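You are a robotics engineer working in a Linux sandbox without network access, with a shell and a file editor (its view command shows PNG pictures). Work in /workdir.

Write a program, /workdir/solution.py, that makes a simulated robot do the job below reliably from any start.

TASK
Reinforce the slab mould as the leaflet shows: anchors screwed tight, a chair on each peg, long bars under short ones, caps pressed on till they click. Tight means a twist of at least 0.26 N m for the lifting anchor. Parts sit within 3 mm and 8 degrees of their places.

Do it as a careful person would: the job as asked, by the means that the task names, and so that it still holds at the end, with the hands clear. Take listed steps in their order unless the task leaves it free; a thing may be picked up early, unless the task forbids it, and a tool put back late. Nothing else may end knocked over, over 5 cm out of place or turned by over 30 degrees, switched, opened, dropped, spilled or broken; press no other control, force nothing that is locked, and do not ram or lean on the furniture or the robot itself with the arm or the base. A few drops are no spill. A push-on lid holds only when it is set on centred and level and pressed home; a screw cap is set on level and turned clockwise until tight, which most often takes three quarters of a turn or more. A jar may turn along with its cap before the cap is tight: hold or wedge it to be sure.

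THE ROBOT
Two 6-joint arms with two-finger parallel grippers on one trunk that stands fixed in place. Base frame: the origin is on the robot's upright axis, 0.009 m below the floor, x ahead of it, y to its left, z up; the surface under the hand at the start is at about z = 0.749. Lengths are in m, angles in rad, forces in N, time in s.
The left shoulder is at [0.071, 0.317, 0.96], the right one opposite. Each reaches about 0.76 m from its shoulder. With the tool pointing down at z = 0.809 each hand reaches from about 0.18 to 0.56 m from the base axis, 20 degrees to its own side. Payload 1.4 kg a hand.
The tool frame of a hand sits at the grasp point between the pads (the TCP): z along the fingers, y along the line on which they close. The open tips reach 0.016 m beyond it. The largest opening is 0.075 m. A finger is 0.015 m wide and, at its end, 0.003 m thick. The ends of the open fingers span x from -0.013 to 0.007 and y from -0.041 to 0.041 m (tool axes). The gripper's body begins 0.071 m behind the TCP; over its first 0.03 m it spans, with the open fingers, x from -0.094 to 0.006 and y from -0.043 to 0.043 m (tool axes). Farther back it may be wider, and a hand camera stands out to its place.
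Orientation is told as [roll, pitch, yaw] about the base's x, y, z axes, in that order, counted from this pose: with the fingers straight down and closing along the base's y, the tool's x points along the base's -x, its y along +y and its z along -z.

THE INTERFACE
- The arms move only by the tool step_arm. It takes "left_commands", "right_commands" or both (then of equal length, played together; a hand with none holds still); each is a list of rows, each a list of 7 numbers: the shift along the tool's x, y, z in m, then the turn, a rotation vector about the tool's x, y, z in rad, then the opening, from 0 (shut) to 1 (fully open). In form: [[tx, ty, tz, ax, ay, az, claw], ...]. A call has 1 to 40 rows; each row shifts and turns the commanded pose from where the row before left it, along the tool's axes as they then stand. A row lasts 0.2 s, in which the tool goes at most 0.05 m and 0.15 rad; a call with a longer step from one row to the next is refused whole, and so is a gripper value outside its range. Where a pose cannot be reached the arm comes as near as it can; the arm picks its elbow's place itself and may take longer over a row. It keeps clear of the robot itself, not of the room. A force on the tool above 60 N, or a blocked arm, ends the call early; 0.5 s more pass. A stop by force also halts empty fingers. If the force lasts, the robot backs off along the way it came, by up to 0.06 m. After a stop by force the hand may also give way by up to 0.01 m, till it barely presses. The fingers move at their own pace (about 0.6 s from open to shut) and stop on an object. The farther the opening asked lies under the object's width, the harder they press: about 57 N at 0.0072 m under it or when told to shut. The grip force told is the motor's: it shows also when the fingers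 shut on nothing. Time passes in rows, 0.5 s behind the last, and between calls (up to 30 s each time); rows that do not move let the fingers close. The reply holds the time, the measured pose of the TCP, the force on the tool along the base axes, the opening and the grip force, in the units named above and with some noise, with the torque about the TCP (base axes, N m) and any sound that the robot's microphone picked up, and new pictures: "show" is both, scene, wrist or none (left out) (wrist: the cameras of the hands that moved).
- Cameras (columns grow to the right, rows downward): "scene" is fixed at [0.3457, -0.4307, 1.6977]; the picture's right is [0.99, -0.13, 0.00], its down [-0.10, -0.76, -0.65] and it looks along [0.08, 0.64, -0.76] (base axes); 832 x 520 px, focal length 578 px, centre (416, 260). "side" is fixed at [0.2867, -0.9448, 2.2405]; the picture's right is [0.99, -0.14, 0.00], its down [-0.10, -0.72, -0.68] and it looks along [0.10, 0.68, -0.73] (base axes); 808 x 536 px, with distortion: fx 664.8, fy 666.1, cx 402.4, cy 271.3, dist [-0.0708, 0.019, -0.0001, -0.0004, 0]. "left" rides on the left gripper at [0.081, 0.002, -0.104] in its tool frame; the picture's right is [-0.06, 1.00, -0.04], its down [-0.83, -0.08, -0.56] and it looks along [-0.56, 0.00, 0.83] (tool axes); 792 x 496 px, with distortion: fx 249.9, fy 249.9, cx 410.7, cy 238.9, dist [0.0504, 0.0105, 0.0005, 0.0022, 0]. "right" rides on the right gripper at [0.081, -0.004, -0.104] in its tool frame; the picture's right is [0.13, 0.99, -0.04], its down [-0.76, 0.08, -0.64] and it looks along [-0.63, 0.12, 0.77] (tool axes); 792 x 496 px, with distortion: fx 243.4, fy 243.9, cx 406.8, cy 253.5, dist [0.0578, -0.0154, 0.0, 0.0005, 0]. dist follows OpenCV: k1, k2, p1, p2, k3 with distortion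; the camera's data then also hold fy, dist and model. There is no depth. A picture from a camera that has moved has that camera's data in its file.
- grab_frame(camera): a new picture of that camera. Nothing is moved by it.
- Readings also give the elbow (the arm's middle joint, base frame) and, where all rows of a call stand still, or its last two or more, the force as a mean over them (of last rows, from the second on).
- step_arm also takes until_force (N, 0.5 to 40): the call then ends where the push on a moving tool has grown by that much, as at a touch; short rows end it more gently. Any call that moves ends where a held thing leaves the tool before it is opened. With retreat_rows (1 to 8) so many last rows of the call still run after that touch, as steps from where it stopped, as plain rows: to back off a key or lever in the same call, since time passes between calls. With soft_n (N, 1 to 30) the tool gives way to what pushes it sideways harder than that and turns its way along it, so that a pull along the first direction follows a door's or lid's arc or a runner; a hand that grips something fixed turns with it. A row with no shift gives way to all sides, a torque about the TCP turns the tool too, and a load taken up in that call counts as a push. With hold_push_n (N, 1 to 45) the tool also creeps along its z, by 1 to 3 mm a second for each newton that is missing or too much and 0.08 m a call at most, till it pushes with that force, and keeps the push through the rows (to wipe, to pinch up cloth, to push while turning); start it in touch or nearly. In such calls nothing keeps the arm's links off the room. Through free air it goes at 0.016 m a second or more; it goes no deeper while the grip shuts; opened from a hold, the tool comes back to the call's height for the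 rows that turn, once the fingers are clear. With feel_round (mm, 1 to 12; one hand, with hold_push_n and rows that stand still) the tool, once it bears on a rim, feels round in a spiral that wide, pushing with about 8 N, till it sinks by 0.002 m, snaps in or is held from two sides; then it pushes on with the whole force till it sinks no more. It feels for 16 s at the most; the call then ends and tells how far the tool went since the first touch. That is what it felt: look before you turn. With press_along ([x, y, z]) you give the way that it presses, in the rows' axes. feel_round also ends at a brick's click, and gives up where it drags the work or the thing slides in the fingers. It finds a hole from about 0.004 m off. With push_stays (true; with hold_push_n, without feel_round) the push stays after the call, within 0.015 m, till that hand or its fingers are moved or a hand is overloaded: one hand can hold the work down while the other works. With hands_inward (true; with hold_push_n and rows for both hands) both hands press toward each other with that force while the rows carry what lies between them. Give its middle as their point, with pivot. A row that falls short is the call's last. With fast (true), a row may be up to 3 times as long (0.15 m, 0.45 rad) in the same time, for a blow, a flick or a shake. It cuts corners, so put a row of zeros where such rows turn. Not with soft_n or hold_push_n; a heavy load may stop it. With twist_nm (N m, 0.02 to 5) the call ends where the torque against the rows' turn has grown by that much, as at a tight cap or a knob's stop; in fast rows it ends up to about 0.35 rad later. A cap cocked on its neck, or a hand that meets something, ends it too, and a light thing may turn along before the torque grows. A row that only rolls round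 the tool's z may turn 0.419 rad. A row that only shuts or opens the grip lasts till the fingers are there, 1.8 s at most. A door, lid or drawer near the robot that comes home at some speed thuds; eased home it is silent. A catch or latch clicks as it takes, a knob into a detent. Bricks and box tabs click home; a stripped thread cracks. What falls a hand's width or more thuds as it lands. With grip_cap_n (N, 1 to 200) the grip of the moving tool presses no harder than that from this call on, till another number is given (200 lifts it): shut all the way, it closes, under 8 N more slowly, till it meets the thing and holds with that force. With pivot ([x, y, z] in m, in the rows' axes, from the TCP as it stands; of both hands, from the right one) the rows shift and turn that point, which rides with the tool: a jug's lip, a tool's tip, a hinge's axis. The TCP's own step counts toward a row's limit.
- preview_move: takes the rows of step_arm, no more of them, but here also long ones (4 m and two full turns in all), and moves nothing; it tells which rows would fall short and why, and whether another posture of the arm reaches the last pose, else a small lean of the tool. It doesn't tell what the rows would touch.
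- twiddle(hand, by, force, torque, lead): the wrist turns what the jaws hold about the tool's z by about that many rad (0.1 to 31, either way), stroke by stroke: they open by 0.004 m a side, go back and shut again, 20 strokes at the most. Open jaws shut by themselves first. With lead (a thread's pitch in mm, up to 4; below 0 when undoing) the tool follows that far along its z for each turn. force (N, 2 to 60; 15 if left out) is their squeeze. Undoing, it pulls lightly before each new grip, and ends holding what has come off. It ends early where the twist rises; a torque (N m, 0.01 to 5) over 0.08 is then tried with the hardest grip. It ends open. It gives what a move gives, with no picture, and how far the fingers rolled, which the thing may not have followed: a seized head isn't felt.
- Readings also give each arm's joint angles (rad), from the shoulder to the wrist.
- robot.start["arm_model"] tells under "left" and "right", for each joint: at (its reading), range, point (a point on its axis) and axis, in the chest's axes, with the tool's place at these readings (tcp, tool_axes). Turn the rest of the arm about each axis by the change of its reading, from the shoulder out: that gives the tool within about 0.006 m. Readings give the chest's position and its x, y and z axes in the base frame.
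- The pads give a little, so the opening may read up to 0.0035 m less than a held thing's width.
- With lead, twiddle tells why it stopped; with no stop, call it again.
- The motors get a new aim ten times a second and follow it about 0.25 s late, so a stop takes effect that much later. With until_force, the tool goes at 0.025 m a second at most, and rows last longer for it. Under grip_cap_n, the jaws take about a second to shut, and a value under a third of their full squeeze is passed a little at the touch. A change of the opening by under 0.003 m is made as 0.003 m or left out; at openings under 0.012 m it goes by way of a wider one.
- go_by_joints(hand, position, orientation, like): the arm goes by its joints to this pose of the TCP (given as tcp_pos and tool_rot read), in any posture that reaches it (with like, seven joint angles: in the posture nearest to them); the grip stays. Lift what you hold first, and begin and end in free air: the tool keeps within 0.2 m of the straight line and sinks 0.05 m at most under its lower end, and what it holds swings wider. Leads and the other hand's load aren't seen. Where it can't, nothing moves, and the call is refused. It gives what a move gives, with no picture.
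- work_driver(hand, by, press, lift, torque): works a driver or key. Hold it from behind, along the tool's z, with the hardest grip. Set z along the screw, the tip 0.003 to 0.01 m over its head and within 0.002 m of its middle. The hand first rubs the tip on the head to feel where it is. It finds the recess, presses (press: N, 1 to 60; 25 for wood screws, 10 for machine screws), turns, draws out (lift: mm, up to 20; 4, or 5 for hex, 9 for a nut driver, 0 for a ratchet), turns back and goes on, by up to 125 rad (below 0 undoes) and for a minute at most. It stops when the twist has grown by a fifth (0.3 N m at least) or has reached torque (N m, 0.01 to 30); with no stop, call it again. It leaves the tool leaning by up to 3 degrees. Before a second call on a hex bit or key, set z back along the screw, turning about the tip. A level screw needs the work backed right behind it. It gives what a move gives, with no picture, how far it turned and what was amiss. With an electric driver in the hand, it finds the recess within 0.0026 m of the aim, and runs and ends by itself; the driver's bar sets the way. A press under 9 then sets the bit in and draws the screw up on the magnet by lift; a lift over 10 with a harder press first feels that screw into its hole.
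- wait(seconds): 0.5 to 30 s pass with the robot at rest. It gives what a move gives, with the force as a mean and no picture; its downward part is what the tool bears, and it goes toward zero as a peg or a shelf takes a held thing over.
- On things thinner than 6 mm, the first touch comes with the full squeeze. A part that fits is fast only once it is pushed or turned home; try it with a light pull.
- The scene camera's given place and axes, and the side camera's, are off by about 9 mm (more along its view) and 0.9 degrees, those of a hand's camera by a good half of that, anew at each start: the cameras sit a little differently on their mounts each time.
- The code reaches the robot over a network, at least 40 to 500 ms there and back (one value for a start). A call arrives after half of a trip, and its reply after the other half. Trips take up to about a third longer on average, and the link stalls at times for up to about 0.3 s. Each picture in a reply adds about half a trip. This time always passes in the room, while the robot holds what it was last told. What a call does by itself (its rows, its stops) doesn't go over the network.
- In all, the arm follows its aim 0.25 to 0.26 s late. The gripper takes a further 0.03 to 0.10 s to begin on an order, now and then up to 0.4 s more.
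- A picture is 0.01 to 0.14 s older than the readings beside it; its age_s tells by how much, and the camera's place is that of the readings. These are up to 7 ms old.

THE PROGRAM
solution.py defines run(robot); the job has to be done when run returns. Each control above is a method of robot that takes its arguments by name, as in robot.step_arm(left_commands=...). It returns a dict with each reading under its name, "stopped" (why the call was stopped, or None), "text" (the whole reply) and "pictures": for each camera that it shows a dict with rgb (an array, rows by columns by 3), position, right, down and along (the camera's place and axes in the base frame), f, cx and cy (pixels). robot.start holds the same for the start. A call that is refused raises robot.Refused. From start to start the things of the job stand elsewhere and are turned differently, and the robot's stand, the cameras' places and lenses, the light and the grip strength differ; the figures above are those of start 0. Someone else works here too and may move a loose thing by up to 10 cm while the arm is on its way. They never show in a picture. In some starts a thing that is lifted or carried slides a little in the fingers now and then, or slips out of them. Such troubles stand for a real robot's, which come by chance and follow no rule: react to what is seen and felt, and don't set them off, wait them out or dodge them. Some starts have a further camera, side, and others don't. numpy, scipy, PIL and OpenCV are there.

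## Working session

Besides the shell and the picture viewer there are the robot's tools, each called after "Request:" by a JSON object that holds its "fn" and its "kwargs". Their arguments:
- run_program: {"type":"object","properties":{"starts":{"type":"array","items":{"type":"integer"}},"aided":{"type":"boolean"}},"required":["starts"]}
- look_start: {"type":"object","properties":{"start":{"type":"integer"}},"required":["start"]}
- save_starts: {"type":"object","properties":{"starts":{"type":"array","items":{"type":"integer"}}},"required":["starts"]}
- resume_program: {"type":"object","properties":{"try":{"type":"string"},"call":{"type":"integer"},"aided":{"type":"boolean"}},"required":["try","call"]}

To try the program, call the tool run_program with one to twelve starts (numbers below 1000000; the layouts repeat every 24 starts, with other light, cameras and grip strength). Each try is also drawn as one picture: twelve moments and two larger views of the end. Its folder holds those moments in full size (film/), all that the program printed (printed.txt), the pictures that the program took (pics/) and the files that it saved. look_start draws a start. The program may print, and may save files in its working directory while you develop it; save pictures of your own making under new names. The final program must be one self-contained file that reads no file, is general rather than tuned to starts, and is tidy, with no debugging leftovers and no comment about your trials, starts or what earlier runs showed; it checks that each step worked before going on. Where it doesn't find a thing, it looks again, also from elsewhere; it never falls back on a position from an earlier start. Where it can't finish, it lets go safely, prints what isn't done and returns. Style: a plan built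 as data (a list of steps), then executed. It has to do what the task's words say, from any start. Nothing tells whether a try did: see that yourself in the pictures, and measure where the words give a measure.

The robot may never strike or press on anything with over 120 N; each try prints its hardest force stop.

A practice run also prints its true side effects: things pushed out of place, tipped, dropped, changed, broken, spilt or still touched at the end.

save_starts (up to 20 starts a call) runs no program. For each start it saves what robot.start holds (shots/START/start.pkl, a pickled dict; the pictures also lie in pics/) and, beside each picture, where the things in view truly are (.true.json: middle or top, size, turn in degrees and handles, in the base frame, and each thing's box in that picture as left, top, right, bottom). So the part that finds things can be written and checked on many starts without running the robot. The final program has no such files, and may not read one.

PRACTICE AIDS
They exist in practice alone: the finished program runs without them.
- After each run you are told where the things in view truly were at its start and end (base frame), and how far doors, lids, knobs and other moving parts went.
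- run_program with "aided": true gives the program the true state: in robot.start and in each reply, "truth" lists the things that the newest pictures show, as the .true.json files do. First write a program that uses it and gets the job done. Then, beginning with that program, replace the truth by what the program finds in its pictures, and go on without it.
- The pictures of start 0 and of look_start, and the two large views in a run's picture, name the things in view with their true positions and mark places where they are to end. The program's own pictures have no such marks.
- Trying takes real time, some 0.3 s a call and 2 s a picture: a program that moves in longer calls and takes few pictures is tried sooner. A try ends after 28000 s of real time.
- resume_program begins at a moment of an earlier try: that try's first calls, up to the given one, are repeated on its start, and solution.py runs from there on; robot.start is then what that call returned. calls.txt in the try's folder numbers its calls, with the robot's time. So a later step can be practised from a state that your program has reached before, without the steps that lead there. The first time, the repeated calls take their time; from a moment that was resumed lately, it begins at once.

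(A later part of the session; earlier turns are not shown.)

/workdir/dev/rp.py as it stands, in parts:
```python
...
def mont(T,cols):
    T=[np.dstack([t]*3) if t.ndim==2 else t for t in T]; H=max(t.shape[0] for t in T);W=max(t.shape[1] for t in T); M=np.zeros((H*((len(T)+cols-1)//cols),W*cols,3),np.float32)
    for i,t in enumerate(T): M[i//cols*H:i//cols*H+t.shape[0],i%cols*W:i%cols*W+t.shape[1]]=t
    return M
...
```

```bash
cd /workdir && cat src/s5_things.py src/s3_view.py
```

```text
# ---------------------------------------------------------------------------- things

def ring(radius, height, angles=np.arange(24) * PI / 12):
    return np.c_[radius * np.cos(angles), radius * np.sin(angles), np.full(len(angles), height)]


def lathe(*profile):
    """A convex round piece from pairs of radius and height."""
    return np.vstack([ring(*pair) for pair in profile])


def prong(*profile):
    """A quarter of a round piece, cut back by half a slot's width on both sides."""
    return np.vstack([np.vstack([ring(r, z, np.linspace(np.arcsin(slot / r), np.arccos(slot / r), 5)),
                                 [slot, slot, z]]) for r, slot, z in profile])


@dataclass(eq=False)
class Solid:
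    """A box, or a cylinder about its z, that the hands have to keep clear of."""
    pose: np.ndarray
    half: np.ndarray
    round: bool = False

    def distance(self, points):
        x, y, z = np.moveaxis(np.abs(apply(inv(self.pose), points)), -1, 0)
        spans = (np.hypot(x, y), z) if self.round else (x, y, z)
        over = np.array([span - half for span, half in zip(spans, self.half[-len(spans):])])
        return np.sqrt((np.maximum(over, 0) ** 2).sum(0)) + np.minimum(over.max(0), 0)

    def hides(self, points, eye):
        """Whether the box round this solid lies between an eye and each point."""
        start, end = apply(inv(self.pose), eye), apply(inv(self.pose), points)
        shares = np.array([(side * self.half - start) / (end - start + 1e-12) for side in (-1, 1)])
        return np.maximum(shares.min(0).max(-1), 0) < np.minimum(shares.max(0).min(-1), 1)

    @cached_property
    def corners(self):
        return apply(self.pose, (lathe((1, -1), (1, 1)) if self.round else grid(*[[-1, 1]] * 3)) * self.half)


def box(corners, pose=np.eye(4)):
    return Solid(pose @ shift(*corners.mean(0)), np.ptp(corners, axis=0) / 2)


def room_among(solids, points, radii, most):
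    """For each set of balls about some points, how far it stays from all the solids."""
    room = np.full(len(points), most)
    low, high = (points - radii[:, None]).min(1) - most, (points + radii[:, None]).max(1) + most
    for solid in solids:
        near = ((solid.corners.max(0) > low) & (solid.corners.min(0) < high)).all(1)
        if near.any():
            room[near] = np.minimum(room[near], (solid.distance(points[near]) - radii).min(1))
    return room


@dataclass(eq=False)
class Kind:
    """A sort of thing: convex pieces in nominal millimetres about its middle and its z axis, the change of
    colour at its outline, and the tilts at which it can rest."""
    name: str
    pieces: list
    edge: tuple
    shine: float = 0.0
    tilts: tuple = (0,)
    spins: int = 32

    @cached_property
    def half(self):
        return np.vstack(self.pieces).max(0)

    @cached_property
    def drums(self):
        """Radius, bottom and top of the cylinders round its pieces."""
        return np.unique(np.round([(norm(piece[:, :2], axis=1).max(), piece[:, 2].min(), piece[:, 2].max())
                                   for piece in self.pieces], 1), axis=0)

    @cached_property
    def twins(self):
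        """The turns that leave it alike."""
        spun = turn(2, np.arange(self.spins) * 2 * PI / self.spins)
        return np.vstack([spun, spun @ turn(0, PI)]) if self in BARS else spun

    def contrast(self, rise):
        """How much a change of colour looks like the step from such a thing to its background."""
        return rise @ np.float32(self.edge) + self.shine * np.abs(rise @ np.float32([0.2, 0.4, 0.4]))


PEGS = grid([60, -60], [0, -110, 110], [0])
STUDS = grid([0], [-55, 55], [0])
PEG_HEIGHT, STUD_HEIGHT, FLOOR_HEIGHT, WALL_HEIGHT = 8.2, 9.2, 21, 62.4
INNER, OUTER = np.array([120, 170]), np.array([138, 188])
WALLS = [grid(*span, [0, WALL_HEIGHT]) * [side, side, 1] for side in (-1, 1)
         for span in (([INNER[0], OUTER[0]], [-OUTER[1], OUTER[1]]), ([-OUTER[0], OUTER[0]], [INNER[1], OUTER[1]]))]
MOULD = Kind("mould", WALLS + [lathe((3.6, 0), (3.6, 5), (2.75, PEG_HEIGHT)) + peg for peg in PEGS]
             + [lathe((6, 0), (6, STUD_HEIGHT)) + stud for stud in STUDS], (0.3, 0.5, -1.2))
ANCHOR = Kind("anchor", [lathe((13, -28.2), (13, 18.3)), lathe((13, 18.3), (17.1, 22.3), (17.1, 28.2))],
              (1.0, 0, -1.0), shine=0.6, tilts=(PI / 2 - 0.081, 0, PI))
PRONGS = apply(turn(2, np.arange(4) * PI / 2), prong((15.7, 5.9, -3), (15.7, 5.9, 18.8), (15, 7.9, 23.4)))
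CHAIR = Kind("chair", [lathe((20.5, -23.4), (20.5, -20.8)), lathe((15.7, -20.8), (15.7, -3)), *PRONGS],
             (1.2, 0, -0.8), tilts=(0, PI / 2 + 0.13, PI), spins=4)
CAP = Kind("cap", [lathe((19.6, -8), (19.6, 6), (18.4, 7.8))], (-1.0, 1.25, 0), tilts=(0, PI / 2))
LONG_BAR, SHORT_BAR = BARS = [
    Kind(name, [lathe((3.6, -half), (4.8, 1.2 - half), (4.8, half - 1.2), (3.6, half))], (1.2, 0, -1.1),
         shine=0.2, tilts=(PI / 2,) * 3)
    for name, half in (("long bar", 155), ("short bar", 105))]
EDGE_BIAS = 0.25


@dataclass(eq=False)
class Thing:
    """A thing at its pose. Its size is the true length of a nominal millimetre."""
    kind: Kind
    pose: np.ndarray
    size: float
    match: float = 0.0
    seen: int = 0
    doubt: np.ndarray = None

    @property
    def middle(self):
        return self.pose[:3, 3]

    @property
    def axis(self):
        return self.pose[:3, 2]

    @property
    def pieces(self):
        return [apply(self.pose, piece * self.size) for piece in self.kind.pieces]

    @property
    def solid(self):
        return Solid(self.pose, self.kind.half * self.size, round=True)

    @cached_property
    def solids(self):
        return [Solid(self.pose @ shift(z=(low + high) / 2), np.array([radius, radius, (high - low) / 2]), True)
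                for radius, low, high in self.kind.drums * self.size]

    @property
    def top(self):
        above = self.middle + np.outer(np.arange(0, 0.04, 0.0005), UP)
        return above[np.min([solid.distance(above) for solid in self.solids], 0) < 0.0002][-1]

    def move(self, pose):
        self.pose = pose
        self.__dict__.pop("solids", None)

    def resting(self, spot, yaw, tilt):
        """This thing as it would rest on a spot."""
        turned = replace(self, pose=turn(2, yaw) @ turn(1, tilt))
        return replace(self, pose=shift(*spot - UP * np.vstack(turned.pieces)[:, 2].min()) @ turned.pose)

    def settled(self):
        """The pose that it rocks into, about its lowest point, when it is let go."""
        points, tilt = np.vstack(self.pieces), np.arctan2(norm(self.axis[:2]), self.axis[2])
        rock = min((rest - tilt for rest in self.kind.tilts), key=abs) * unit(np.cross(UP, self.axis))
        lowest = points[points[:, 2].argmin()]
        return nudged(shift(*lowest), np.r_[0, 0, 0, rock]) @ shift(*-lowest) @ self.pose

    def edges(self, view, mask, span, pivot):
        """How far the outline misses the edges in a view, which of them are clear, and how a step moves it."""
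        points, normals = view.outline(self.pieces, mask)
        if len(points) == 0:
            return np.zeros((0, 11))
        pixels, depth = view.project(points), (points - view.eye) @ view.pose[:3, 2]
        reach = np.clip(span * view.focus / np.median(depth), 2, 30)
        offsets, places = across(pixels, normals, reach)
        colours = view.colour(places)
        usable = sample(mask, places, False)
        miss, rise = edge_offsets(colours, offsets, lambda rise: self.kind.contrast(rise) * usable)
        push = np.c_[normals * view.focus, -((pixels - view.centre) * normals).sum(1)] @ view.pose[:3, :3].T
        push, lever = push / depth[:, None], points - pivot
        clear = rise > 3 + 0.06 * colours.mean((1, 2))
        return np.c_[miss, clear, clear / (1 + (3 * miss / reach) ** 2) ** 2 / reach ** 2,
                     push, np.cross(lever, push), (lever * push).sum(1), np.ones(len(miss))]

    def fitted(self, sights, spread, axes, spans, company=()):
        """This thing with its outline laid onto the edges in some pairs of view and mask.

        The spread tells how far place, turn and size may give, along the axes. The edges are sought
        within each of the spans in turn, and may all lie a little inside or outside of the outline.
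        The company, triples of thing, view and mask, moves along with it.
        """
        basis = block_diag(axes, axes, np.eye(2))
        prior = basis @ np.diag(np.maximum([*spread, EDGE_BIAS], 1e-5) ** -2) @ basis.T
        group = [(self, *sight) for sight in sights] + list(company)
        step, thing = np.zeros(8), self
        for span in spans:
            motion, rows = thing.pose @ inv(self.pose), [np.zeros((0, 11))]
            for member, view, mask in group:
                moved = Thing(member.kind, motion @ member.pose, thing.size)
                rows.append(moved.edges(view, mask, span * MM, thing.middle))
            rows = np.vstack(rows)
            (miss, clear, weights), slope = rows[:, :3].T, rows[:, 3:]
            doubt = inv(slope.T @ (slope * weights[:, None]) + prior)
            change = doubt @ (slope.T @ (weights * miss) - prior @ step)
            step = step + change
            match = (clear * np.exp(-((miss - slope @ change) / 1.3) ** 2)).sum() / max(len(rows), 25)
            thing = replace(self, pose=nudged(self.pose, step[:6]), size=self.size * (1 + step[6]),
                            match=match, seen=len(rows), doubt=np.sqrt(np.diag(doubt)))
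        return thing


# ---------------------------------------------------------------------------- pictures

TRUNK = grid([-0.2, 0.16], [-0.43, 0.43], [0.8, 0.86])
HAND_BODY = grid([-94, 6], [-43, 43], [-101, -71]) * MM
FINGER = np.vstack([grid([-8, 6.7], [0, 3], [16]), grid([-92, 8.6], [0, 25.5], [-59, -71])]) * MM
FINGER_AS_SEEN = [np.vstack([grid([-6, 6.7], [0, 2.6], [16]), grid([-26, 7.4], [0, 6.5], [-10])]) * MM,
                  np.vstack([grid([-26, 7.4], [0, 6.5], [-10]) * MM, FINGER[4:]])]


def both_fingers(points, gap):
    return [(points + [0, gap / 2, 0]) * [1, side, 1] for side in (-1, 1)]


def sample(image, pixels, smooth=True):
    """Values of an image at any array of pixel places; zero outside of it."""
    flat = pixels.reshape(-1, 2).astype(np.float32)
    padded = np.pad(flat, ((0, 512 - len(flat) % 512), (0, 0))).reshape(-1, 512, 2)
    values = cv2.remap(image, padded, None, cv2.INTER_LINEAR if smooth else cv2.INTER_NEAREST)
    return values.reshape(-1, *image.shape[2:])[:len(flat)].reshape(pixels.shape[:-1] + image.shape[2:])


def blur(image, sigma):
    return cv2.GaussianBlur(np.asarray(image, np.float32), (0, 0), sigma)


def grow(image, radius):
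    size = 2 * int(round(radius)) + 1
    return cv2.dilate(image, cv2.getStructuringElement(cv2.MORPH_ELLIPSE, (size, size)))


def tint(colour, a, b):
    """Balance of two colour channels, which light and shade leave much the same."""
    return (colour[..., a] - colour[..., b]) / (colour[..., a] + colour[..., b] + 12)


class View:
    """An undistorted picture from a hand's camera, with the posture in which it was taken."""

    def __init__(self, arm, picture):
        self.arm, self.joints, self.gap = arm, arm.links, arm.gap
        self.focus, self.centre = picture["f"], np.array([picture["cx"], picture["cy"]]) - 0.5
        lens, ideal = (np.array([[self.focus, 0, self.centre[0]], [0, fy, self.centre[1]], [0, 0, 1]])
                       for fy in (picture.get("fy", self.focus), self.focus))
        rgb = np.ascontiguousarray(picture["rgb"], np.uint8)
        maps = cv2.initUndistortRectifyMap(lens, np.array(picture.get("dist", np.zeros(5)), float), None, ideal,
                                           rgb.shape[1::-1], cv2.CV_32FC1)
        self.rgb = cv2.remap(rgb, *maps, cv2.INTER_CUBIC, borderMode=cv2.BORDER_REPLICATE)
        self.border = 1 - cv2.remap(np.ones(rgb.shape[:2], np.uint8), *maps, cv2.INTER_NEAREST)
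        self.place(np.zeros(6))

    def place(self, slack):
        """Set the camera's pose: where the joints put it, nudged by some slack."""
        self.slack = slack
        self.pose = nudged(self.arm.pose_at(self.joints) @ self.arm.mount, slack)
        self.tool = self.pose @ inv(self.arm.mount)
        self.eye = self.pose[:3, 3]
        self.__dict__.pop("clear", None)

    def project(self, points, pose=None):
        local = apply(inv(self.pose if pose is None else pose), points)
        depth = local[..., 2:]
        return np.where(depth > 0.005, local[..., :2] / np.maximum(depth, 0.005), 50) * self.focus + self.centre

    def colour(self, pixels):
        return sample(self.rgb, pixels) * self.arm.balance

    def rim(self, piece):
        """The corners of a convex piece that lie on its outline, in order."""
        depth = (piece - self.eye) @ self.pose[:3, 2] - 0.01
        ahead = depth > 0
        if not ahead.any():
            return piece[:1]
        share = (depth[ahead, None] / (depth[ahead, None] - depth[~ahead]))[..., None]
        cuts = piece[ahead, None] * (1 - share) + piece[~ahead] * share
        piece = np.vstack([piece[ahead], cuts.reshape(-1, 3)])
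        return piece[cv2.convexHull(self.project(piece).astype(np.float32), returnPoints=False).ravel()]

    def cover(self, pieces):
        """Mask of the pixels that some convex pieces fill."""
        mask = np.zeros(self.rgb.shape[:2], np.uint8)
        for piece in pieces:
            cv2.fillConvexPoly(mask, np.round(self.project(self.rim(piece)) * 16).astype(np.int32), 1, shift=4)
        return mask

    @cached_property
    def hand(self):
        """Mask of the pixels that the hand fills or that lie beyond the picture."""
        pieces = [HAND_BODY * [1, 1.25, 1] + [0.004, 0, 0.004], HAND_BODY - [0, 0, 0.03]]
        pieces += [finger for piece in FINGER_AS_SEEN for finger in both_fingers(piece, self.gap)]
        return self.cover([apply(self.tool, piece) for piece in pieces]) | self.border

    @cached_property
    def clear(self):
        """Mask of the pixels that neither the hand nor the trunk hides."""
        return 1 - (grow(self.hand, 3) | grow(self.cover([TRUNK]), 6))

    def outline(self, pieces, mask):
        """Points along the joint outline of convex pieces, within a mask, with their outward normals."""
        points, normals, rims = [], [], [self.rim(piece) for piece in pieces]
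        for rim in rims:
            sides = np.roll(rim, -1, 0) - rim
            ends = np.cumsum(norm(sides, axis=1))
            along = np.arange(0, ends[-1], 1.5 * norm(rim - self.eye, axis=1).mean() / self.focus)
            side = np.searchsorted(ends, along, "right")
            points.append(rim[side] + sides[side] - unit(sides[side]) * (ends[side] - along)[:, None])
            normals.append(unit(self.project(rim + sides) - self.project(rim))[side, ::-1] * [1, -1])
        points, normals = np.vstack(points), np.vstack(normals)
        beside = self.project(points) + np.multiply.outer([-1.5, 1.4, 2.5], normals)
        free = sample(mask, beside, False).all(0) & ~sample(self.cover(rims), beside[1:], False).any(0)
        return points[free], normals[free]

    def corners(self, rays, count):
        """SIFT features of the picture redrawn along the given world rays."""
        pixels = self.project(self.eye + rays)
        image = sample(self.rgb.astype(np.float32) @ np.float32([0.15, 0.3, 0.55]), pixels).astype(np.uint8)
        mask = 1 - grow(1 - sample(self.clear, pixels, smooth=False), 9)
        points, codes = cv2.SIFT_create(count, contrastThreshold=0.008).detectAndCompute(image, mask)
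        if len(points) < 5:
            return np.zeros((5, 3)), np.zeros((5, 128), np.float32)
        found = sample(rays.astype(np.float32), np.array([point.pt for point in points]) - 0.25)
        return unit(found) @ self.pose[:3, :3], np.sqrt(codes / codes.sum(1, keepdims=True))

    @cached_property
    def features(self):
        """Features as seen straight down and as seen all round: camera rays and their codes."""
        v, u = np.mgrid[-500:500, -500:500] / 300
        below = np.stack([u, -v, -np.ones_like(u)], -1)
        v, u = np.mgrid[-100:300, -940:940] / 300
        around = np.stack([np.cos(u), -np.sin(u), -v], -1)
        return [self.corners(below, 2200), self.corners(around, 1200)]


def edge_offsets(profiles, offsets, strength):
    """Where each profile rises most steeply, and by how much it rises there."""
    rise = strength(np.gradient(cv2.GaussianBlur(profiles.astype(np.float32), (25, 1), 2.5), axis=1) * 10)
    peaks = (rise >= np.roll(rise, 1, 1)) & (rise >= np.roll(rise, -1, 1))
    merit = rise * peaks * (1 - 0.5 * (offsets / offsets[-9]) ** 2)
    best = merit[:, 8:-8].argmax(1) + 8
    return offsets[best], (rise * peaks)[np.arange(len(best)), best]


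def across(pixels, normals, span):
    """Offsets and pixel places along each normal, four to a pixel."""
    offsets = np.arange(-4 * round(span) - 8, 4 * round(span) + 9) / 4
    return offsets, pixels[:, None] + normals[:, None] * offsets[:, None]
```

View /workdir/runs/050_start414/film.png

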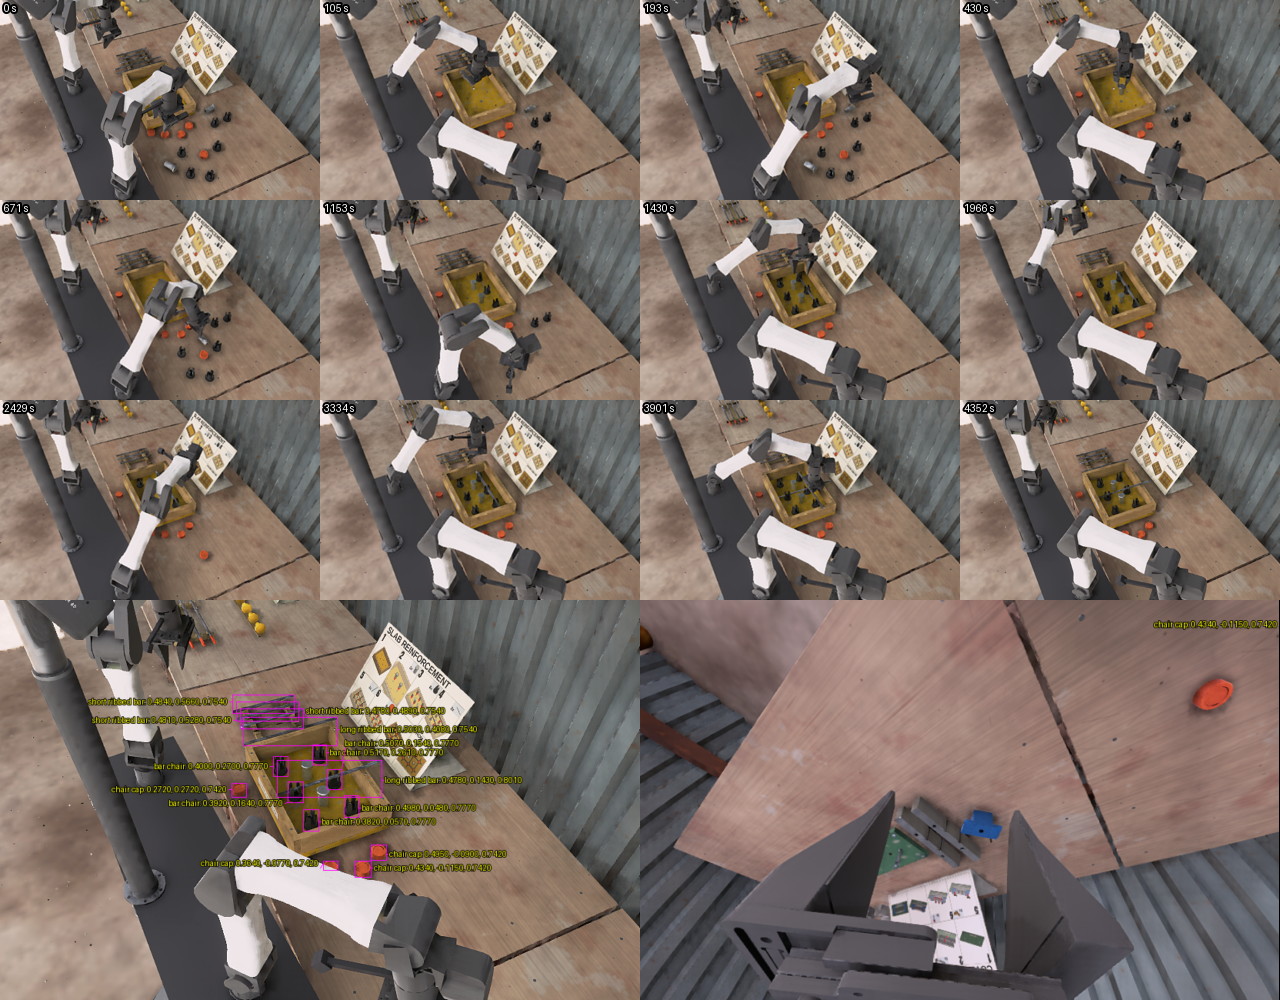

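```bash
cd /workdir; ls runs/050_start414/pics | sed -n '1,12p;730,748p' | tr '\n' ' '; echo; ls runs/050_start412/pics | sed -n '730,748p' | tr '\n' ' '; cat dev/pic.py; cat dev/rp.py; cat dev/ends.py; cat dev/chk.py
```

```text
000_left.json 000_left.png 000_right.json 000_right.png 000_scene.json 000_scene.png 000_side.json 000_side.png 003_left.json 003_left.png 003_right.json 003_right.png 974_left.png 976_left.json 976_left.png 978_left.json 978_left.png 981_right.json 981_right.png 984_left.json 984_left.png 987_right.json 987_right.png 989_right.json 989_right.png 992_left.json 992_left.png 995_right.json 995_right.png 998_left.json 998_left.png 
973_left.png 977_right.json 977_right.png 979_right.json 979_right.png 983_left.json 983_left.png 985_left.json 985_left.png 988_right.json 988_right.png 991_left.json 991_left.png 993_left.json 993_left.png 996_right.json 996_right.png 998_right.json 998_right.png # pic.py RUN call [call...] : hand-camera pictures of those calls
from rp import *
run=sorted(glob.glob('/workdir/runs/'+sys.argv[1]+'*'))[-1].split('/')[-1]; W=list(map(int,sys.argv[2:])); T=[]
for i,(n,k,r) in enumerate(log(run)):
    if i in W and isinstance(r,dict):
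        for c,p in dec(r)['pictures'].items():
            im=(255*(p['rgb']/255.)**.75).astype(np.uint8)[:430,130:690].copy(); cv2.putText(im,f'{i} {c}',(2,14),0,.5,(255,0,0)); T.append(im)
    if i>max(W): break
save(mont(T,min(len(T),2)))
import sys,pickle,time,os,glob
import sol
from sol import *
np.set_printoptions(precision=4,suppress=True,linewidth=170)
def log(run):
    f=open(f'/workdir/runs/{run}/log.pkl','rb')
    while 1:
        try: n,k,r=pickle.load(f)
        except Exception: return
        yield n,k,r
def dec(r): return dict(r,pictures={c:dict(v,rgb=cv2.imdecode(v['rgb'],1)) for c,v in r['pictures'].items()})
class End(BaseException): pass
class Replay:
    class Refused(Exception): pass
    def __init__(s,run): s.it=log(run); s.start=dec(next(s.it)[2]); s.n=0
    def __getattr__(s,name):
        def call(**k):
            try: n,k0,r=next(s.it)
            except StopIteration: raise End()
            s.n+=1; assert n==name,(s.n,n,name)
            if isinstance(r,str): raise s.Refused(r)
            return dec(r)
        return call
def save(im,name='a'): cv2.imwrite(f'/workdir/v/{name}.png',np.clip(im,0,255).astype(np.uint8)[...,::-1] if im.ndim==3 else np.clip(im,0,255).astype(np.uint8))
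def mont(T,cols):
    T=[np.dstack([t]*3) if t.ndim==2 else t for t in T]; H=max(t.shape[0] for t in T);W=max(t.shape[1] for t in T); M=np.zeros((H*((len(T)+cols-1)//cols),W*cols,3),np.float32)
    for i,t in enumerate(T): M[i//cols*H:i//cols*H+t.shape[0],i%cols*W:i%cols*W+t.shape[1]]=t
    return M
def tile(view,things,S=300,mask=None,gamma=.7,pad=1.25):
    pts=np.vstack([view.outline(t.pieces,view.clear if mask is None else mask)[0] for t in things]); 
    uv=view.project(np.vstack(things[0].pieces)); uv=np.clip(uv,0,[792,496]); c=(uv.max(0)+uv.min(0))/2; k=S/((uv.max(0)-uv.min(0)).max()*pad+6)
    im=cv2.warpAffine(view.rgb,np.array([[k,0,S/2-k*c[0]],[0,k,S/2-k*c[1]]]),(S,S),flags=cv2.INTER_CUBIC); im=(255*(im/255.)**gamma).astype(np.uint8)
    for u in view.project(pts): cv2.circle(im,tuple(np.round(((u-c)*k+S/2)*16).astype(int).tolist()),8 if k>2 else 1,(0,255,255),-1,8,4)
    return im
def photo(sights,cells,normal=UP,power=2):
    tot=0;w=1e-9
    for v,m in sights:
        px=v.project(cells); t=v.eye-cells; s=sample(m,px,False)*(0.3*np.maximum(t@normal,0)/(t**2).sum(-1))**power; tot=tot+v.colour(px)*s[...,None]; w=w+s
    return tot/w[...,None]
def ruled(im,n):
    im=im.copy(); h,w=im.shape[:2]; im[h//2%n::n,::4]=255,0,0; im[::4,w//2%n::n]=255,0,0; im[h//2]=im[:,w//2]=0,0,255; return im
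def cal(n): return pickle.load(open(f'/workdir/cal/{n}.pkl','rb'))
def bench_of(n): return cal(n)[:4]
ALL=[CAP]*6+[CHAIR]*6+[ANCHOR]*2+[LONG_BAR]*2+[SHORT_BAR]*3
def scene(n,light=True):
    rig,b,views,truth,parts=cal('l'*light+str(n)); K={k.name:k for k in ALL}; b.mould=replace(b.mould,kind=MOULD); b.tall=b.walls+[b.leaflet,box(TRUNK)]
    b.parts=[Thing(K[k],p,b.size) for k,p in parts]
    return rig,b,views,truth
def goals(b):
    P=lambda p,z:b.mould.pose@shift(*(np.array(p)+[0,0,z])*b.size)
    return [(ANCHOR,P(s,28.2)) for s in STUDS]+[(CHAIR,P(s,23.4)) for s in PEGS]+[(LONG_BAR,P([x,0,0],25.4)@turn(2,PI/2)@turn(1,PI/2)) for x in (60,-60)]+[(SHORT_BAR,P([0,y,0],35.4)@turn(1,PI/2)) for y in (-110,0,110)]+[(CAP,P(s,51.4)) for s in PEGS]
import sys,glob,json,cv2,numpy as np
from rp import mont
T=[]
for a in sys.argv[2:]:
    s,x,y=a.split(':'); P=np.array([float(x),float(y),.8]); best=None
    for f in sorted(glob.glob(f'../runs/{sys.argv[1]}_start{s}/pics/*.json'),key=lambda f:int(f.split('/')[-1].split('_')[0]))[-1:]:
        im=cv2.imread(f[:-5]+'.png')[...,::-1]; im=cv2.resize(im,(475,298),interpolation=cv2.INTER_AREA); im=(255*(im/255.)**.75).astype(np.uint8).copy(); cv2.putText(im,s,(4,18),0,.6,(255,0,0),2); T.append(im)
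cv2.imwrite('../v/a.png',mont(T,3).astype(np.uint8)[...,::-1])
import numpy as np
def check(D):
    for s,d in D.items():
        c,l,sh=[np.array(x.split(),float).reshape(-1,2) for x in d]; m=c.mean(0); y=np.linalg.svd(c-m)[2][0]; y*=np.sign(y[1]); R=np.array([[y[1],-y[0]],y]).T; k=np.abs((c-m)@y).sum()/440
        off=lambda P,G:np.linalg.norm(((P-m)@R)[:,None]-k*np.array(G),axis=-1).min(0)
        print(s,'chairs max %.1f'%off(c,[[x,v] for x in(60,-60) for v in(0,110,-110)]).max(),'long',off(l,[[60,0],[-60,0]]).round(1),'short',off(sh,[[0,-110],[0,0],[0,110]]).round(1))
```

```bash
cd /workdir/dev && cat > seq.py <<'E'
# seq.py RUN FROM TO [STEP] [cols]: pictures of a run's pics folder
import sys,glob,json,cv2,numpy as np
from rp import mont
run=sys.argv[1]; a,b=int(sys.argv[2]),int(sys.argv[3]); st=int(sys.argv[4]) if len(sys.argv)>4 else 1; cols=int(sys.argv[5]) if len(sys.argv)>5 else 5
F=[f for f in sorted(glob.glob(f'../runs/{run}/pics/*.png'),key=lambda f:int(f.split('/')[-1].split('_')[0])) if a<=int(f.split('/')[-1].split('_')[0])<=b][::st]
T=[]; w=1400//cols
for f in F:
    im=cv2.imread(f)[...,::-1]; im=cv2.resize(im,(w,w*496//792),interpolation=cv2.INTER_AREA); im=(255*(im/255.)**.75).astype(np.uint8).copy(); cv2.putText(im,f.split('/')[-1][:-4],(4,14),0,.45,(255,0,0),1); T.append(im)
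cv2.imwrite('../v/a.png',mont(T,cols).astype(np.uint8)[...,::-1]); print(len(F))
E
awk '$2>1400 && $2<1460' ../runs/050_start414/calls.txt | head -3; ls ../runs/050_start414/pics/*.png | sed 's/.*\///' | sort -n | tail -3;  ls ../runs/050_start412/pics/*.png | sed 's/.*\///' | sort -n | tail -3; python3 seq.py 050_start414 480 680
```

```text
499 1405.3 s step_arm
500 1406.6 s step_arm
501 1408.1 s step_arm
1475_left.png
1485_left.png
1488_left.png
3821_right.png
3831_right.png
3834_right.png
51
```

View /workdir/v/a.png

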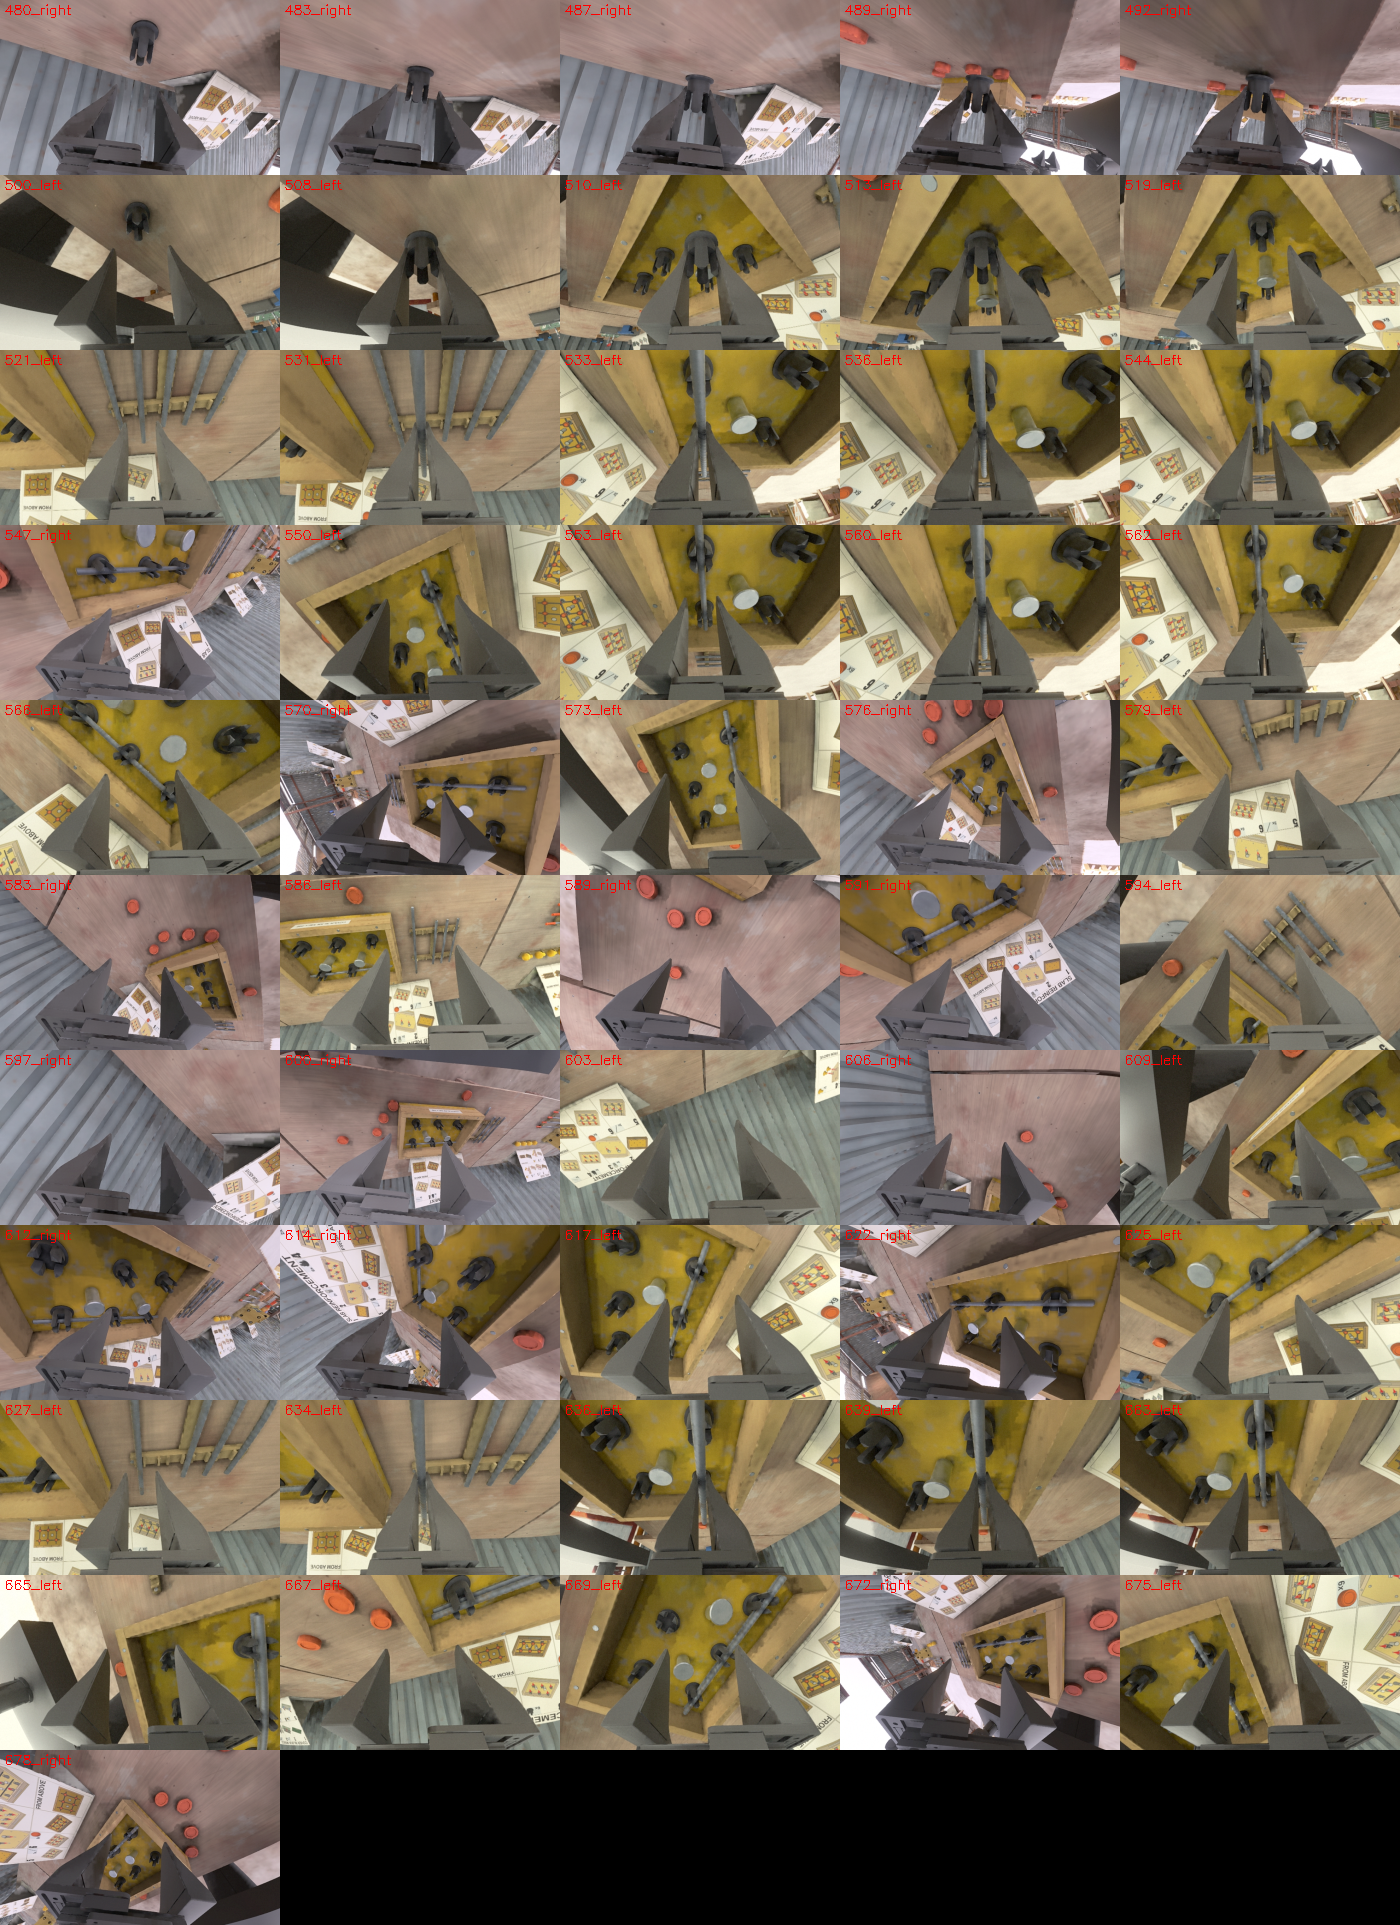

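```bash
cd /workdir && cat src/s6_finding.py
```

```text
# ---------------------------------------------------------------------------- finding things

LEAFLET_HALF = np.array([0.155, 0.215, 0.004])


def mosaic(sights, cells, feature, normal=UP):
    """Mean of a colour feature at some cells, favouring views from near and square on, and its weight."""
    total, weight = 0.0, 1e-9
    for view, mask in sights:
        pixels, towards = view.project(cells), view.eye - cells
        share = sample(mask, pixels, False) * (0.3 * (towards @ normal) / (towards ** 2).sum(-1)) ** 2
        total, weight = total + feature(view.colour(pixels)) * share, weight + share
    return total / weight, weight


def plane_cells(pose, half, pitch):
    """Cells in a rectangle about the origin of a pose; rows run along its x."""
    xs, ys = (np.arange(-round(h / pitch), round(h / pitch) + 1) * pitch for h in half)
    return apply(pose, grid(xs, ys, [0.0])).reshape(len(xs), len(ys), 3)


def peak(image):
    return np.unravel_index(np.argmax(image), image.shape)


def find_mould(views, height):
    """The mould, found by its yellow floor and fitted by its walls, pegs and studs."""
    sights, pitch = [(view, view.clear) for view in views], 0.005
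    cells = plane_cells(shift(0.5, 0, height + 0.04), (0.5, 0.9), pitch)
    yellow, weight = mosaic(sights, cells, lambda colour: tint(colour, 1, 2))
    yellow = blur(np.where(weight > 0.05, np.maximum(yellow, np.median(yellow[weight > 1])), 0), 4)
    yaws, scores = np.arange(-PI / 2, PI / 2, 0.04), []
    for yaw in yaws:
        inside = np.abs(plane_cells(turn(2, -yaw), (0.22, 0.22), pitch)[..., :2]) < INNER * MM
        scores.append(cv2.filter2D(yellow, -1, inside.all(-1) / inside.all(-1).sum()))
    best = peak(np.array(scores))
    mould = Thing(MOULD, shift(*cells[best[1:]][:2], height + FLOOR_HEIGHT * MM) @ turn(2, yaws[best[0]]), MM)
    for finest in (15, 8, 2):
        mould = mould.fitted(sights, [0.03, 0.03, 0.02, 0, 0, 0.2, 0.05], np.eye(3), np.geomspace(30, finest, 11))
    return mould


def find_leaflet(views, points, ground):
    """The board that leans behind the mould, found by its print and its brightness."""
    x, y, z = apply(inv(ground), points).T
    raised = points[(x > 0.17) & (x < 0.6) & (np.abs(y) < 0.4) & (z > 0.02) & (z < 0.3)]
    plane = fit_plane(raised, 0.003, lambda normals: np.abs(np.abs(normals[:, 2]) - 0.5) < 0.25)
    if plane is None:
        raise Trouble("the leaflet's board was not found")
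    centre, normal, _ = plane
    face = shift(*centre) @ turn(2, heading(-normal)) @ turn(1, -np.arccos(normal[2]))
    face = face @ shift(LEAFLET_HALF[0] - (centre[2] - ground[2, 3]) / face[2, 0])
    cells = plane_cells(face, (0.1, 0.45), 0.005)
    bright, _ = mosaic([(view, view.clear) for view in views], cells, lambda colour: colour[..., 0], normal)
    window = np.ones(round(2 * LEAFLET_HALF[1] / 0.005) | 1)
    middle = cells[len(cells) // 2, np.argmax(np.convolve(np.quantile(bright, 0.7, axis=0), window, "same"))]
    return Solid(frame(middle - normal * LEAFLET_HALF[2], face[:3, :3]), LEAFLET_HALF)


def find_rack(sights, ground, size):
    """The two rails and the spine of the bars' rack, which stands in line with the mould."""
    cells = plane_cells(ground @ shift(0, 330 * size, 18 * size), (84 * size, 136 * size), 2 * size)
    colour, _ = mosaic(sights, cells, lambda colour: np.moveaxis(colour, -1, 0))
    off_rail = np.abs(np.abs(np.arange(-84, 85, 2)) - 65)
    step = np.abs(colour[:, off_rail < 7].mean(1) - colour[:, np.abs(off_rail - 15) < 4].mean(1)).sum(0)
    middle = 330 + 2 * (np.argmax(np.convolve(np.minimum(step, np.median(step)), np.ones(97), "valid")) - 20)
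    return [box((grid(xs, [-half, half], [0, top]) + [0, middle, 0]) * size, ground)
            for xs, half, top in (([-75, -55], 102, 25), ([55, 75], 102, 25), ([-55, 55], 18, 7))]


class Bench:
    """What is known of the bench and of the things on it."""

    def __init__(self, views, points):
        self.mould = find_mould(views, np.median(points[np.abs(points[:, 2] - 0.75) < 0.05, 2]) - 0.005)
        if self.mould.match < 0.3:
            raise Trouble("the mould was not found")
        self.size = self.mould.size
        self.ground = self.mould.pose @ shift(z=-FLOOR_HEIGHT * self.size)
        self.height = self.ground[2, 3]
        self.leaflet = find_leaflet(views, points, self.ground)
        self.stand = np.vstack([self.leaflet.corners, self.leaflet.corners * [1, 1, 0] + UP * self.height
                                - 0.15 * self.leaflet.pose[:3, 2] * [1, 1, 0]])
        self.walls = [box(wall * [1, 1, 1 + FLOOR_HEIGHT / WALL_HEIGHT] * self.size, self.ground) for wall in WALLS]
        self.bumps = [box(piece * self.size, self.mould.pose) for piece in MOULD.pieces[len(WALLS):]]
        self.tall = self.walls + [self.leaflet, box(TRUNK)]
        self.parts, self.fixed = [], []
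        sights = [(view, self.unhidden(view)) for view in views]
        self.rack = find_rack(sights, self.ground, self.size)
        tints, weight = mosaic(sights, plane_cells(self.ground, (0.2, 0.55), 0.01),
                               lambda colour: np.array([tint(colour, 0, 1), tint(colour, 0, 2)]))
        self.tints = np.median(tints[:, weight > np.median(weight)], 1)

    @property
    def loose(self):
        return [part for part in self.parts if part not in self.fixed]

    def solids(self, but=None):
        return [solid for part in self.parts if part is not but for solid in part.solids]

    def clearance(self, poses, balls, but=None, most=0.04):
        """How far some balls stay from everything, at each of several poses.

        Height over the bench top or the mould's floor counts threefold, since fingertips have to go near them.
        """
        points = apply(poses, balls[:, :3])
        height = ((points - self.dropped(points))[..., 2] - balls[:, 3]).min(1)
        solids = self.tall + self.rack + self.bumps + self.solids(but)
        return np.minimum(3 * height, room_among(solids, points, balls[:, 3], most))

    def hides(self, points, eyes):
        return np.any([solid.hides(points, eyes) for solid in self.tall], 0)

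    def worth(self, lens, cameras, points):
        """How well a camera like that of the view lens sees each point from each of several poses."""
        eyes = cameras[:, None, :3, 3]
        seen = sample(1 - grow(lens.hand, 25), lens.project(points, cameras), False) * ~self.hides(points, eyes)
        towards = eyes - points
        return seen * np.clip(unit(towards)[..., 2], 0, 0.85) * 0.2 / np.maximum(norm(towards, axis=-1), 0.17)

    def unhidden(self, view, thing=None, but=None):
        """Mask of a view without the known parts and whatever else hides a thing, or the bench top."""
        solids = self.solids(but)
        if thing is None:
            pieces = [self.stand] + [solid.corners for solid in solids + self.walls]
        else:
            corners = thing.solid.corners
            level = corners[:, 2].min()
            solids += [solid for solid in self.walls + [self.leaflet] if solid.hides(corners, view.eye).any()]
            pieces = [np.maximum(solid.corners, [-np.inf, -np.inf, level]) for solid in solids
                      if solid.corners[:, 2].max() > level + 0.002]
        return view.clear & (1 - grow(view.cover(pieces), 2))

    def sights(self, views, thing, count, but=None):
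        """The views that show a thing best and from different sides, each with its mask."""
        points, ranked = apply(thing.pose, grid([0], [0], np.linspace(-1, 1, 9)) * thing.solid.half), []
        for view in views:
            seen = sample(view.clear, view.project(points), False) * ~self.hides(points, view.eye)
            towards = view.eye - thing.middle
            ranked.append((seen.mean() * np.sqrt(abs(towards[2])) / norm(towards) ** 1.5, unit(towards), view))
        chosen = []
        for worth, side, view in sorted(ranked, key=lambda entry: -entry[0]):
            if worth > 0.6 and len(chosen) < count and all(norm(side - other) > 0.25 for other, _ in chosen):
                chosen.append((side, view))
        return [(view, self.unhidden(view, thing, but)) for _, view in chosen]

    def likeness(self, kind, colour):
        """How much a colour is that of a kind of part and not of the bench: red for caps, else grey."""
        if kind is CAP:
            return np.clip((tint(colour, 0, 1) - self.tints[0] - 0.05) / 0.15, 0, 1)
        return np.clip(1.3 * (0.8 - tint(colour, 0, 2) / self.tints[1]), 0, 1)

    def in_mould(self, points):
        return (np.abs(apply(inv(self.ground), points)[..., :2]) < OUTER * self.size).all(-1)

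    def dropped(self, points):
        """Points let down onto the mould's floor or the bench top."""
        return points * [1, 1, 0] + UP * (self.height + self.in_mould(points)[..., None] * FLOOR_HEIGHT * self.size)


def spots(image, cells, length, radius):
    """Places and directions in which a mosaic shows a stroke of some half length and radius, best first."""
    pitch = norm(cells[1, 0] - cells[0, 0])
    yaws, scores = np.arange(0, PI, 0.004 / (length + 0.001)), []
    for yaw in yaws:
        x, y, _ = np.moveaxis(plane_cells(turn(2, -yaw), [length + 3 * radius] * 2, pitch), -1, 0)
        away = np.hypot(np.maximum(np.abs(x) - length, 0), y) / radius
        inside, around = away < 1, (away > 1.8) & (away < 2.8)
        scores.append(cv2.filter2D(image, -1, inside / inside.sum() - around / around.sum()))
    score, best = np.max(scores, 0), np.argmax(scores, 0)
    while score.max() > 0.12:
        spot, yaw = cells[peak(score)], yaws[best[peak(score)]] + heading(cells[1, 0] - cells[0, 0])
        yield score.max(), spot, yaw
        local = np.abs(apply(inv(shift(*spot) @ turn(2, yaw)), cells))
        score[np.hypot(np.maximum(local[..., 0] - length, 0), local[..., 1]) < 2 * radius] = 0


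def freedom(thing, slide, swing):
    """Spread and axes for fitting a resting part. A bar may also lie high, low or aslant; a fallen chair may roll."""
    loose, rolls = thing.kind in BARS, thing.kind is CHAIR and abs(thing.axis[2]) < 0.5
    axes = turn(2, heading(thing.axis)) @ turn(1, -np.arcsin(thing.axis[2] * rolls))
    spread = [slide, slide, slide / 2 * loose + slide / 8 * rolls, swing * rolls, swing / 10 * loose, swing, 0]
    return np.array(spread), axes[:3, :3]


def ends_agree(bench, sights, bar):
    """Whether a bar shows just short of both of its ends, and not just beyond them."""
    along = np.multiply.outer([1, -1], bar.kind.half[2] + np.multiply.outer([-1, 1], np.arange(8, 36, 2)))
    cells = apply(bar.pose, np.multiply.outer(along * bar.size, UP))
    likeness, weight = mosaic(sights, cells, lambda colour: bench.likeness(bar.kind, colour))
    inside, beyond = np.median(np.where(weight > 0.05, likeness, [[1], [0]]), -1).T
    return (inside - beyond).min() > 0.2


def recognise(bench, views, kind, tilt, spot, yaw):
    """The part of some kind and tilt that best fits what the views show at a spot."""
    spans = (9, 6, 4, 3)
    if kind in BARS:
        starts = grid([0], [0, 8, 16], [0], [0])
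    elif tilt % PI == 0:
        starts = grid([0], [0], np.arange(3 if kind is CHAIR else 1) * PI / 6, [0])
    elif kind is ANCHOR:
        starts = grid([-8, 0, 8], [0], [0, PI], [0])
    else:
        starts, spans = grid([0], [0], np.arange(10) * PI / 5, [0, PI / 4]), np.geomspace(18, 3, 9)
    rest = Thing(kind, np.eye(4), bench.size).resting(np.zeros(3), 0, tilt)
    guesses = [replace(rest, pose=shift(*spot) @ turn(2, yaw) @ shift(x * MM, 0, z * MM) @ turn(2, angle)
                       @ rest.pose @ turn(2, spin)) for x, z, angle, spin in starts]
    sights = bench.sights(views, guesses[0], 6)
    best = max((guess.fitted(sights[:3], *freedom(guess, 0.01, 0.3), spans) for guess in guesses),
               key=lambda guess: guess.match)
    best = best.fitted(sights, *freedom(best, 0.005, 0.15), (5, 3, 2, 2))
    lowest = np.vstack(best.pieces)
    best.move(shift(z=max((bench.dropped(lowest) - lowest)[:, 2].max(), 0) * (kind in BARS)) @ best.pose)
    return replace(best, match=0.0) if kind in BARS and sights and not ends_agree(bench, sights, best) else best


def find_parts(bench, views, wanted):
    """Add parts of the wanted kinds to the bench. Returns the kinds still missing, and doubtful finds.

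    Small parts are sought at each of their tilts; bars low down, at the height of the chairs and on the walls.
    """
    wanted, doubtful = list(wanted), []
    plane = plane_cells(bench.mould.pose @ shift(0.08), (0.35, 0.6), 0.003)
    levels = [bench.dropped(plane), plane + 18 * bench.size * UP, plane + 52 * bench.size * UP]
    for attempt, kind in itertools.product(range(3), (CAP, LONG_BAR, SHORT_BAR, CHAIR, ANCHOR)):
        if kind not in wanted or attempt >= len(kind.tilts):
            continue
        cells = levels[attempt if kind in BARS else 0]
        height = 0.05 if kind is ANCHOR and not kind.tilts[attempt] else 0.014
        image, weight = mosaic([(view, bench.unhidden(view)) for view in views], cells + height * UP,
                               lambda colour: bench.likeness(kind, colour))
        radius = np.clip(kind.half[0], 6, 14)
        length = max(kind.half[2] - radius, 0) * abs(np.sin(kind.tilts[attempt]))
        found = spots(np.float32(image * np.minimum(weight / 0.1, 1)), cells, length * bench.size, radius * bench.size)
        found = [(score, recognise(bench, views, kind, kind.tilts[attempt], spot, yaw))
                 for score, spot, yaw in itertools.islice(found, min(len(wanted), 2 * wanted.count(kind)) + 6)]
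        for score, part in sorted(found, key=lambda find: -find[0] / 2 - find[1].match):
            if part.match < 0.5 or part.match + score < 1.0 or part.seen < 120:
                doubtful.append(part)
            elif kind in wanted and all(other.solid.distance(part.middle) > 3 * MM for other in bench.parts):
                bench.parts.append(part)
                wanted.remove(kind)
    return wanted, sorted(doubtful, key=lambda part: -part.match)
```

```bash
cd /workdir/dev && python3 seq.py 050_start412 560 800 1 6
```

```text
74
```

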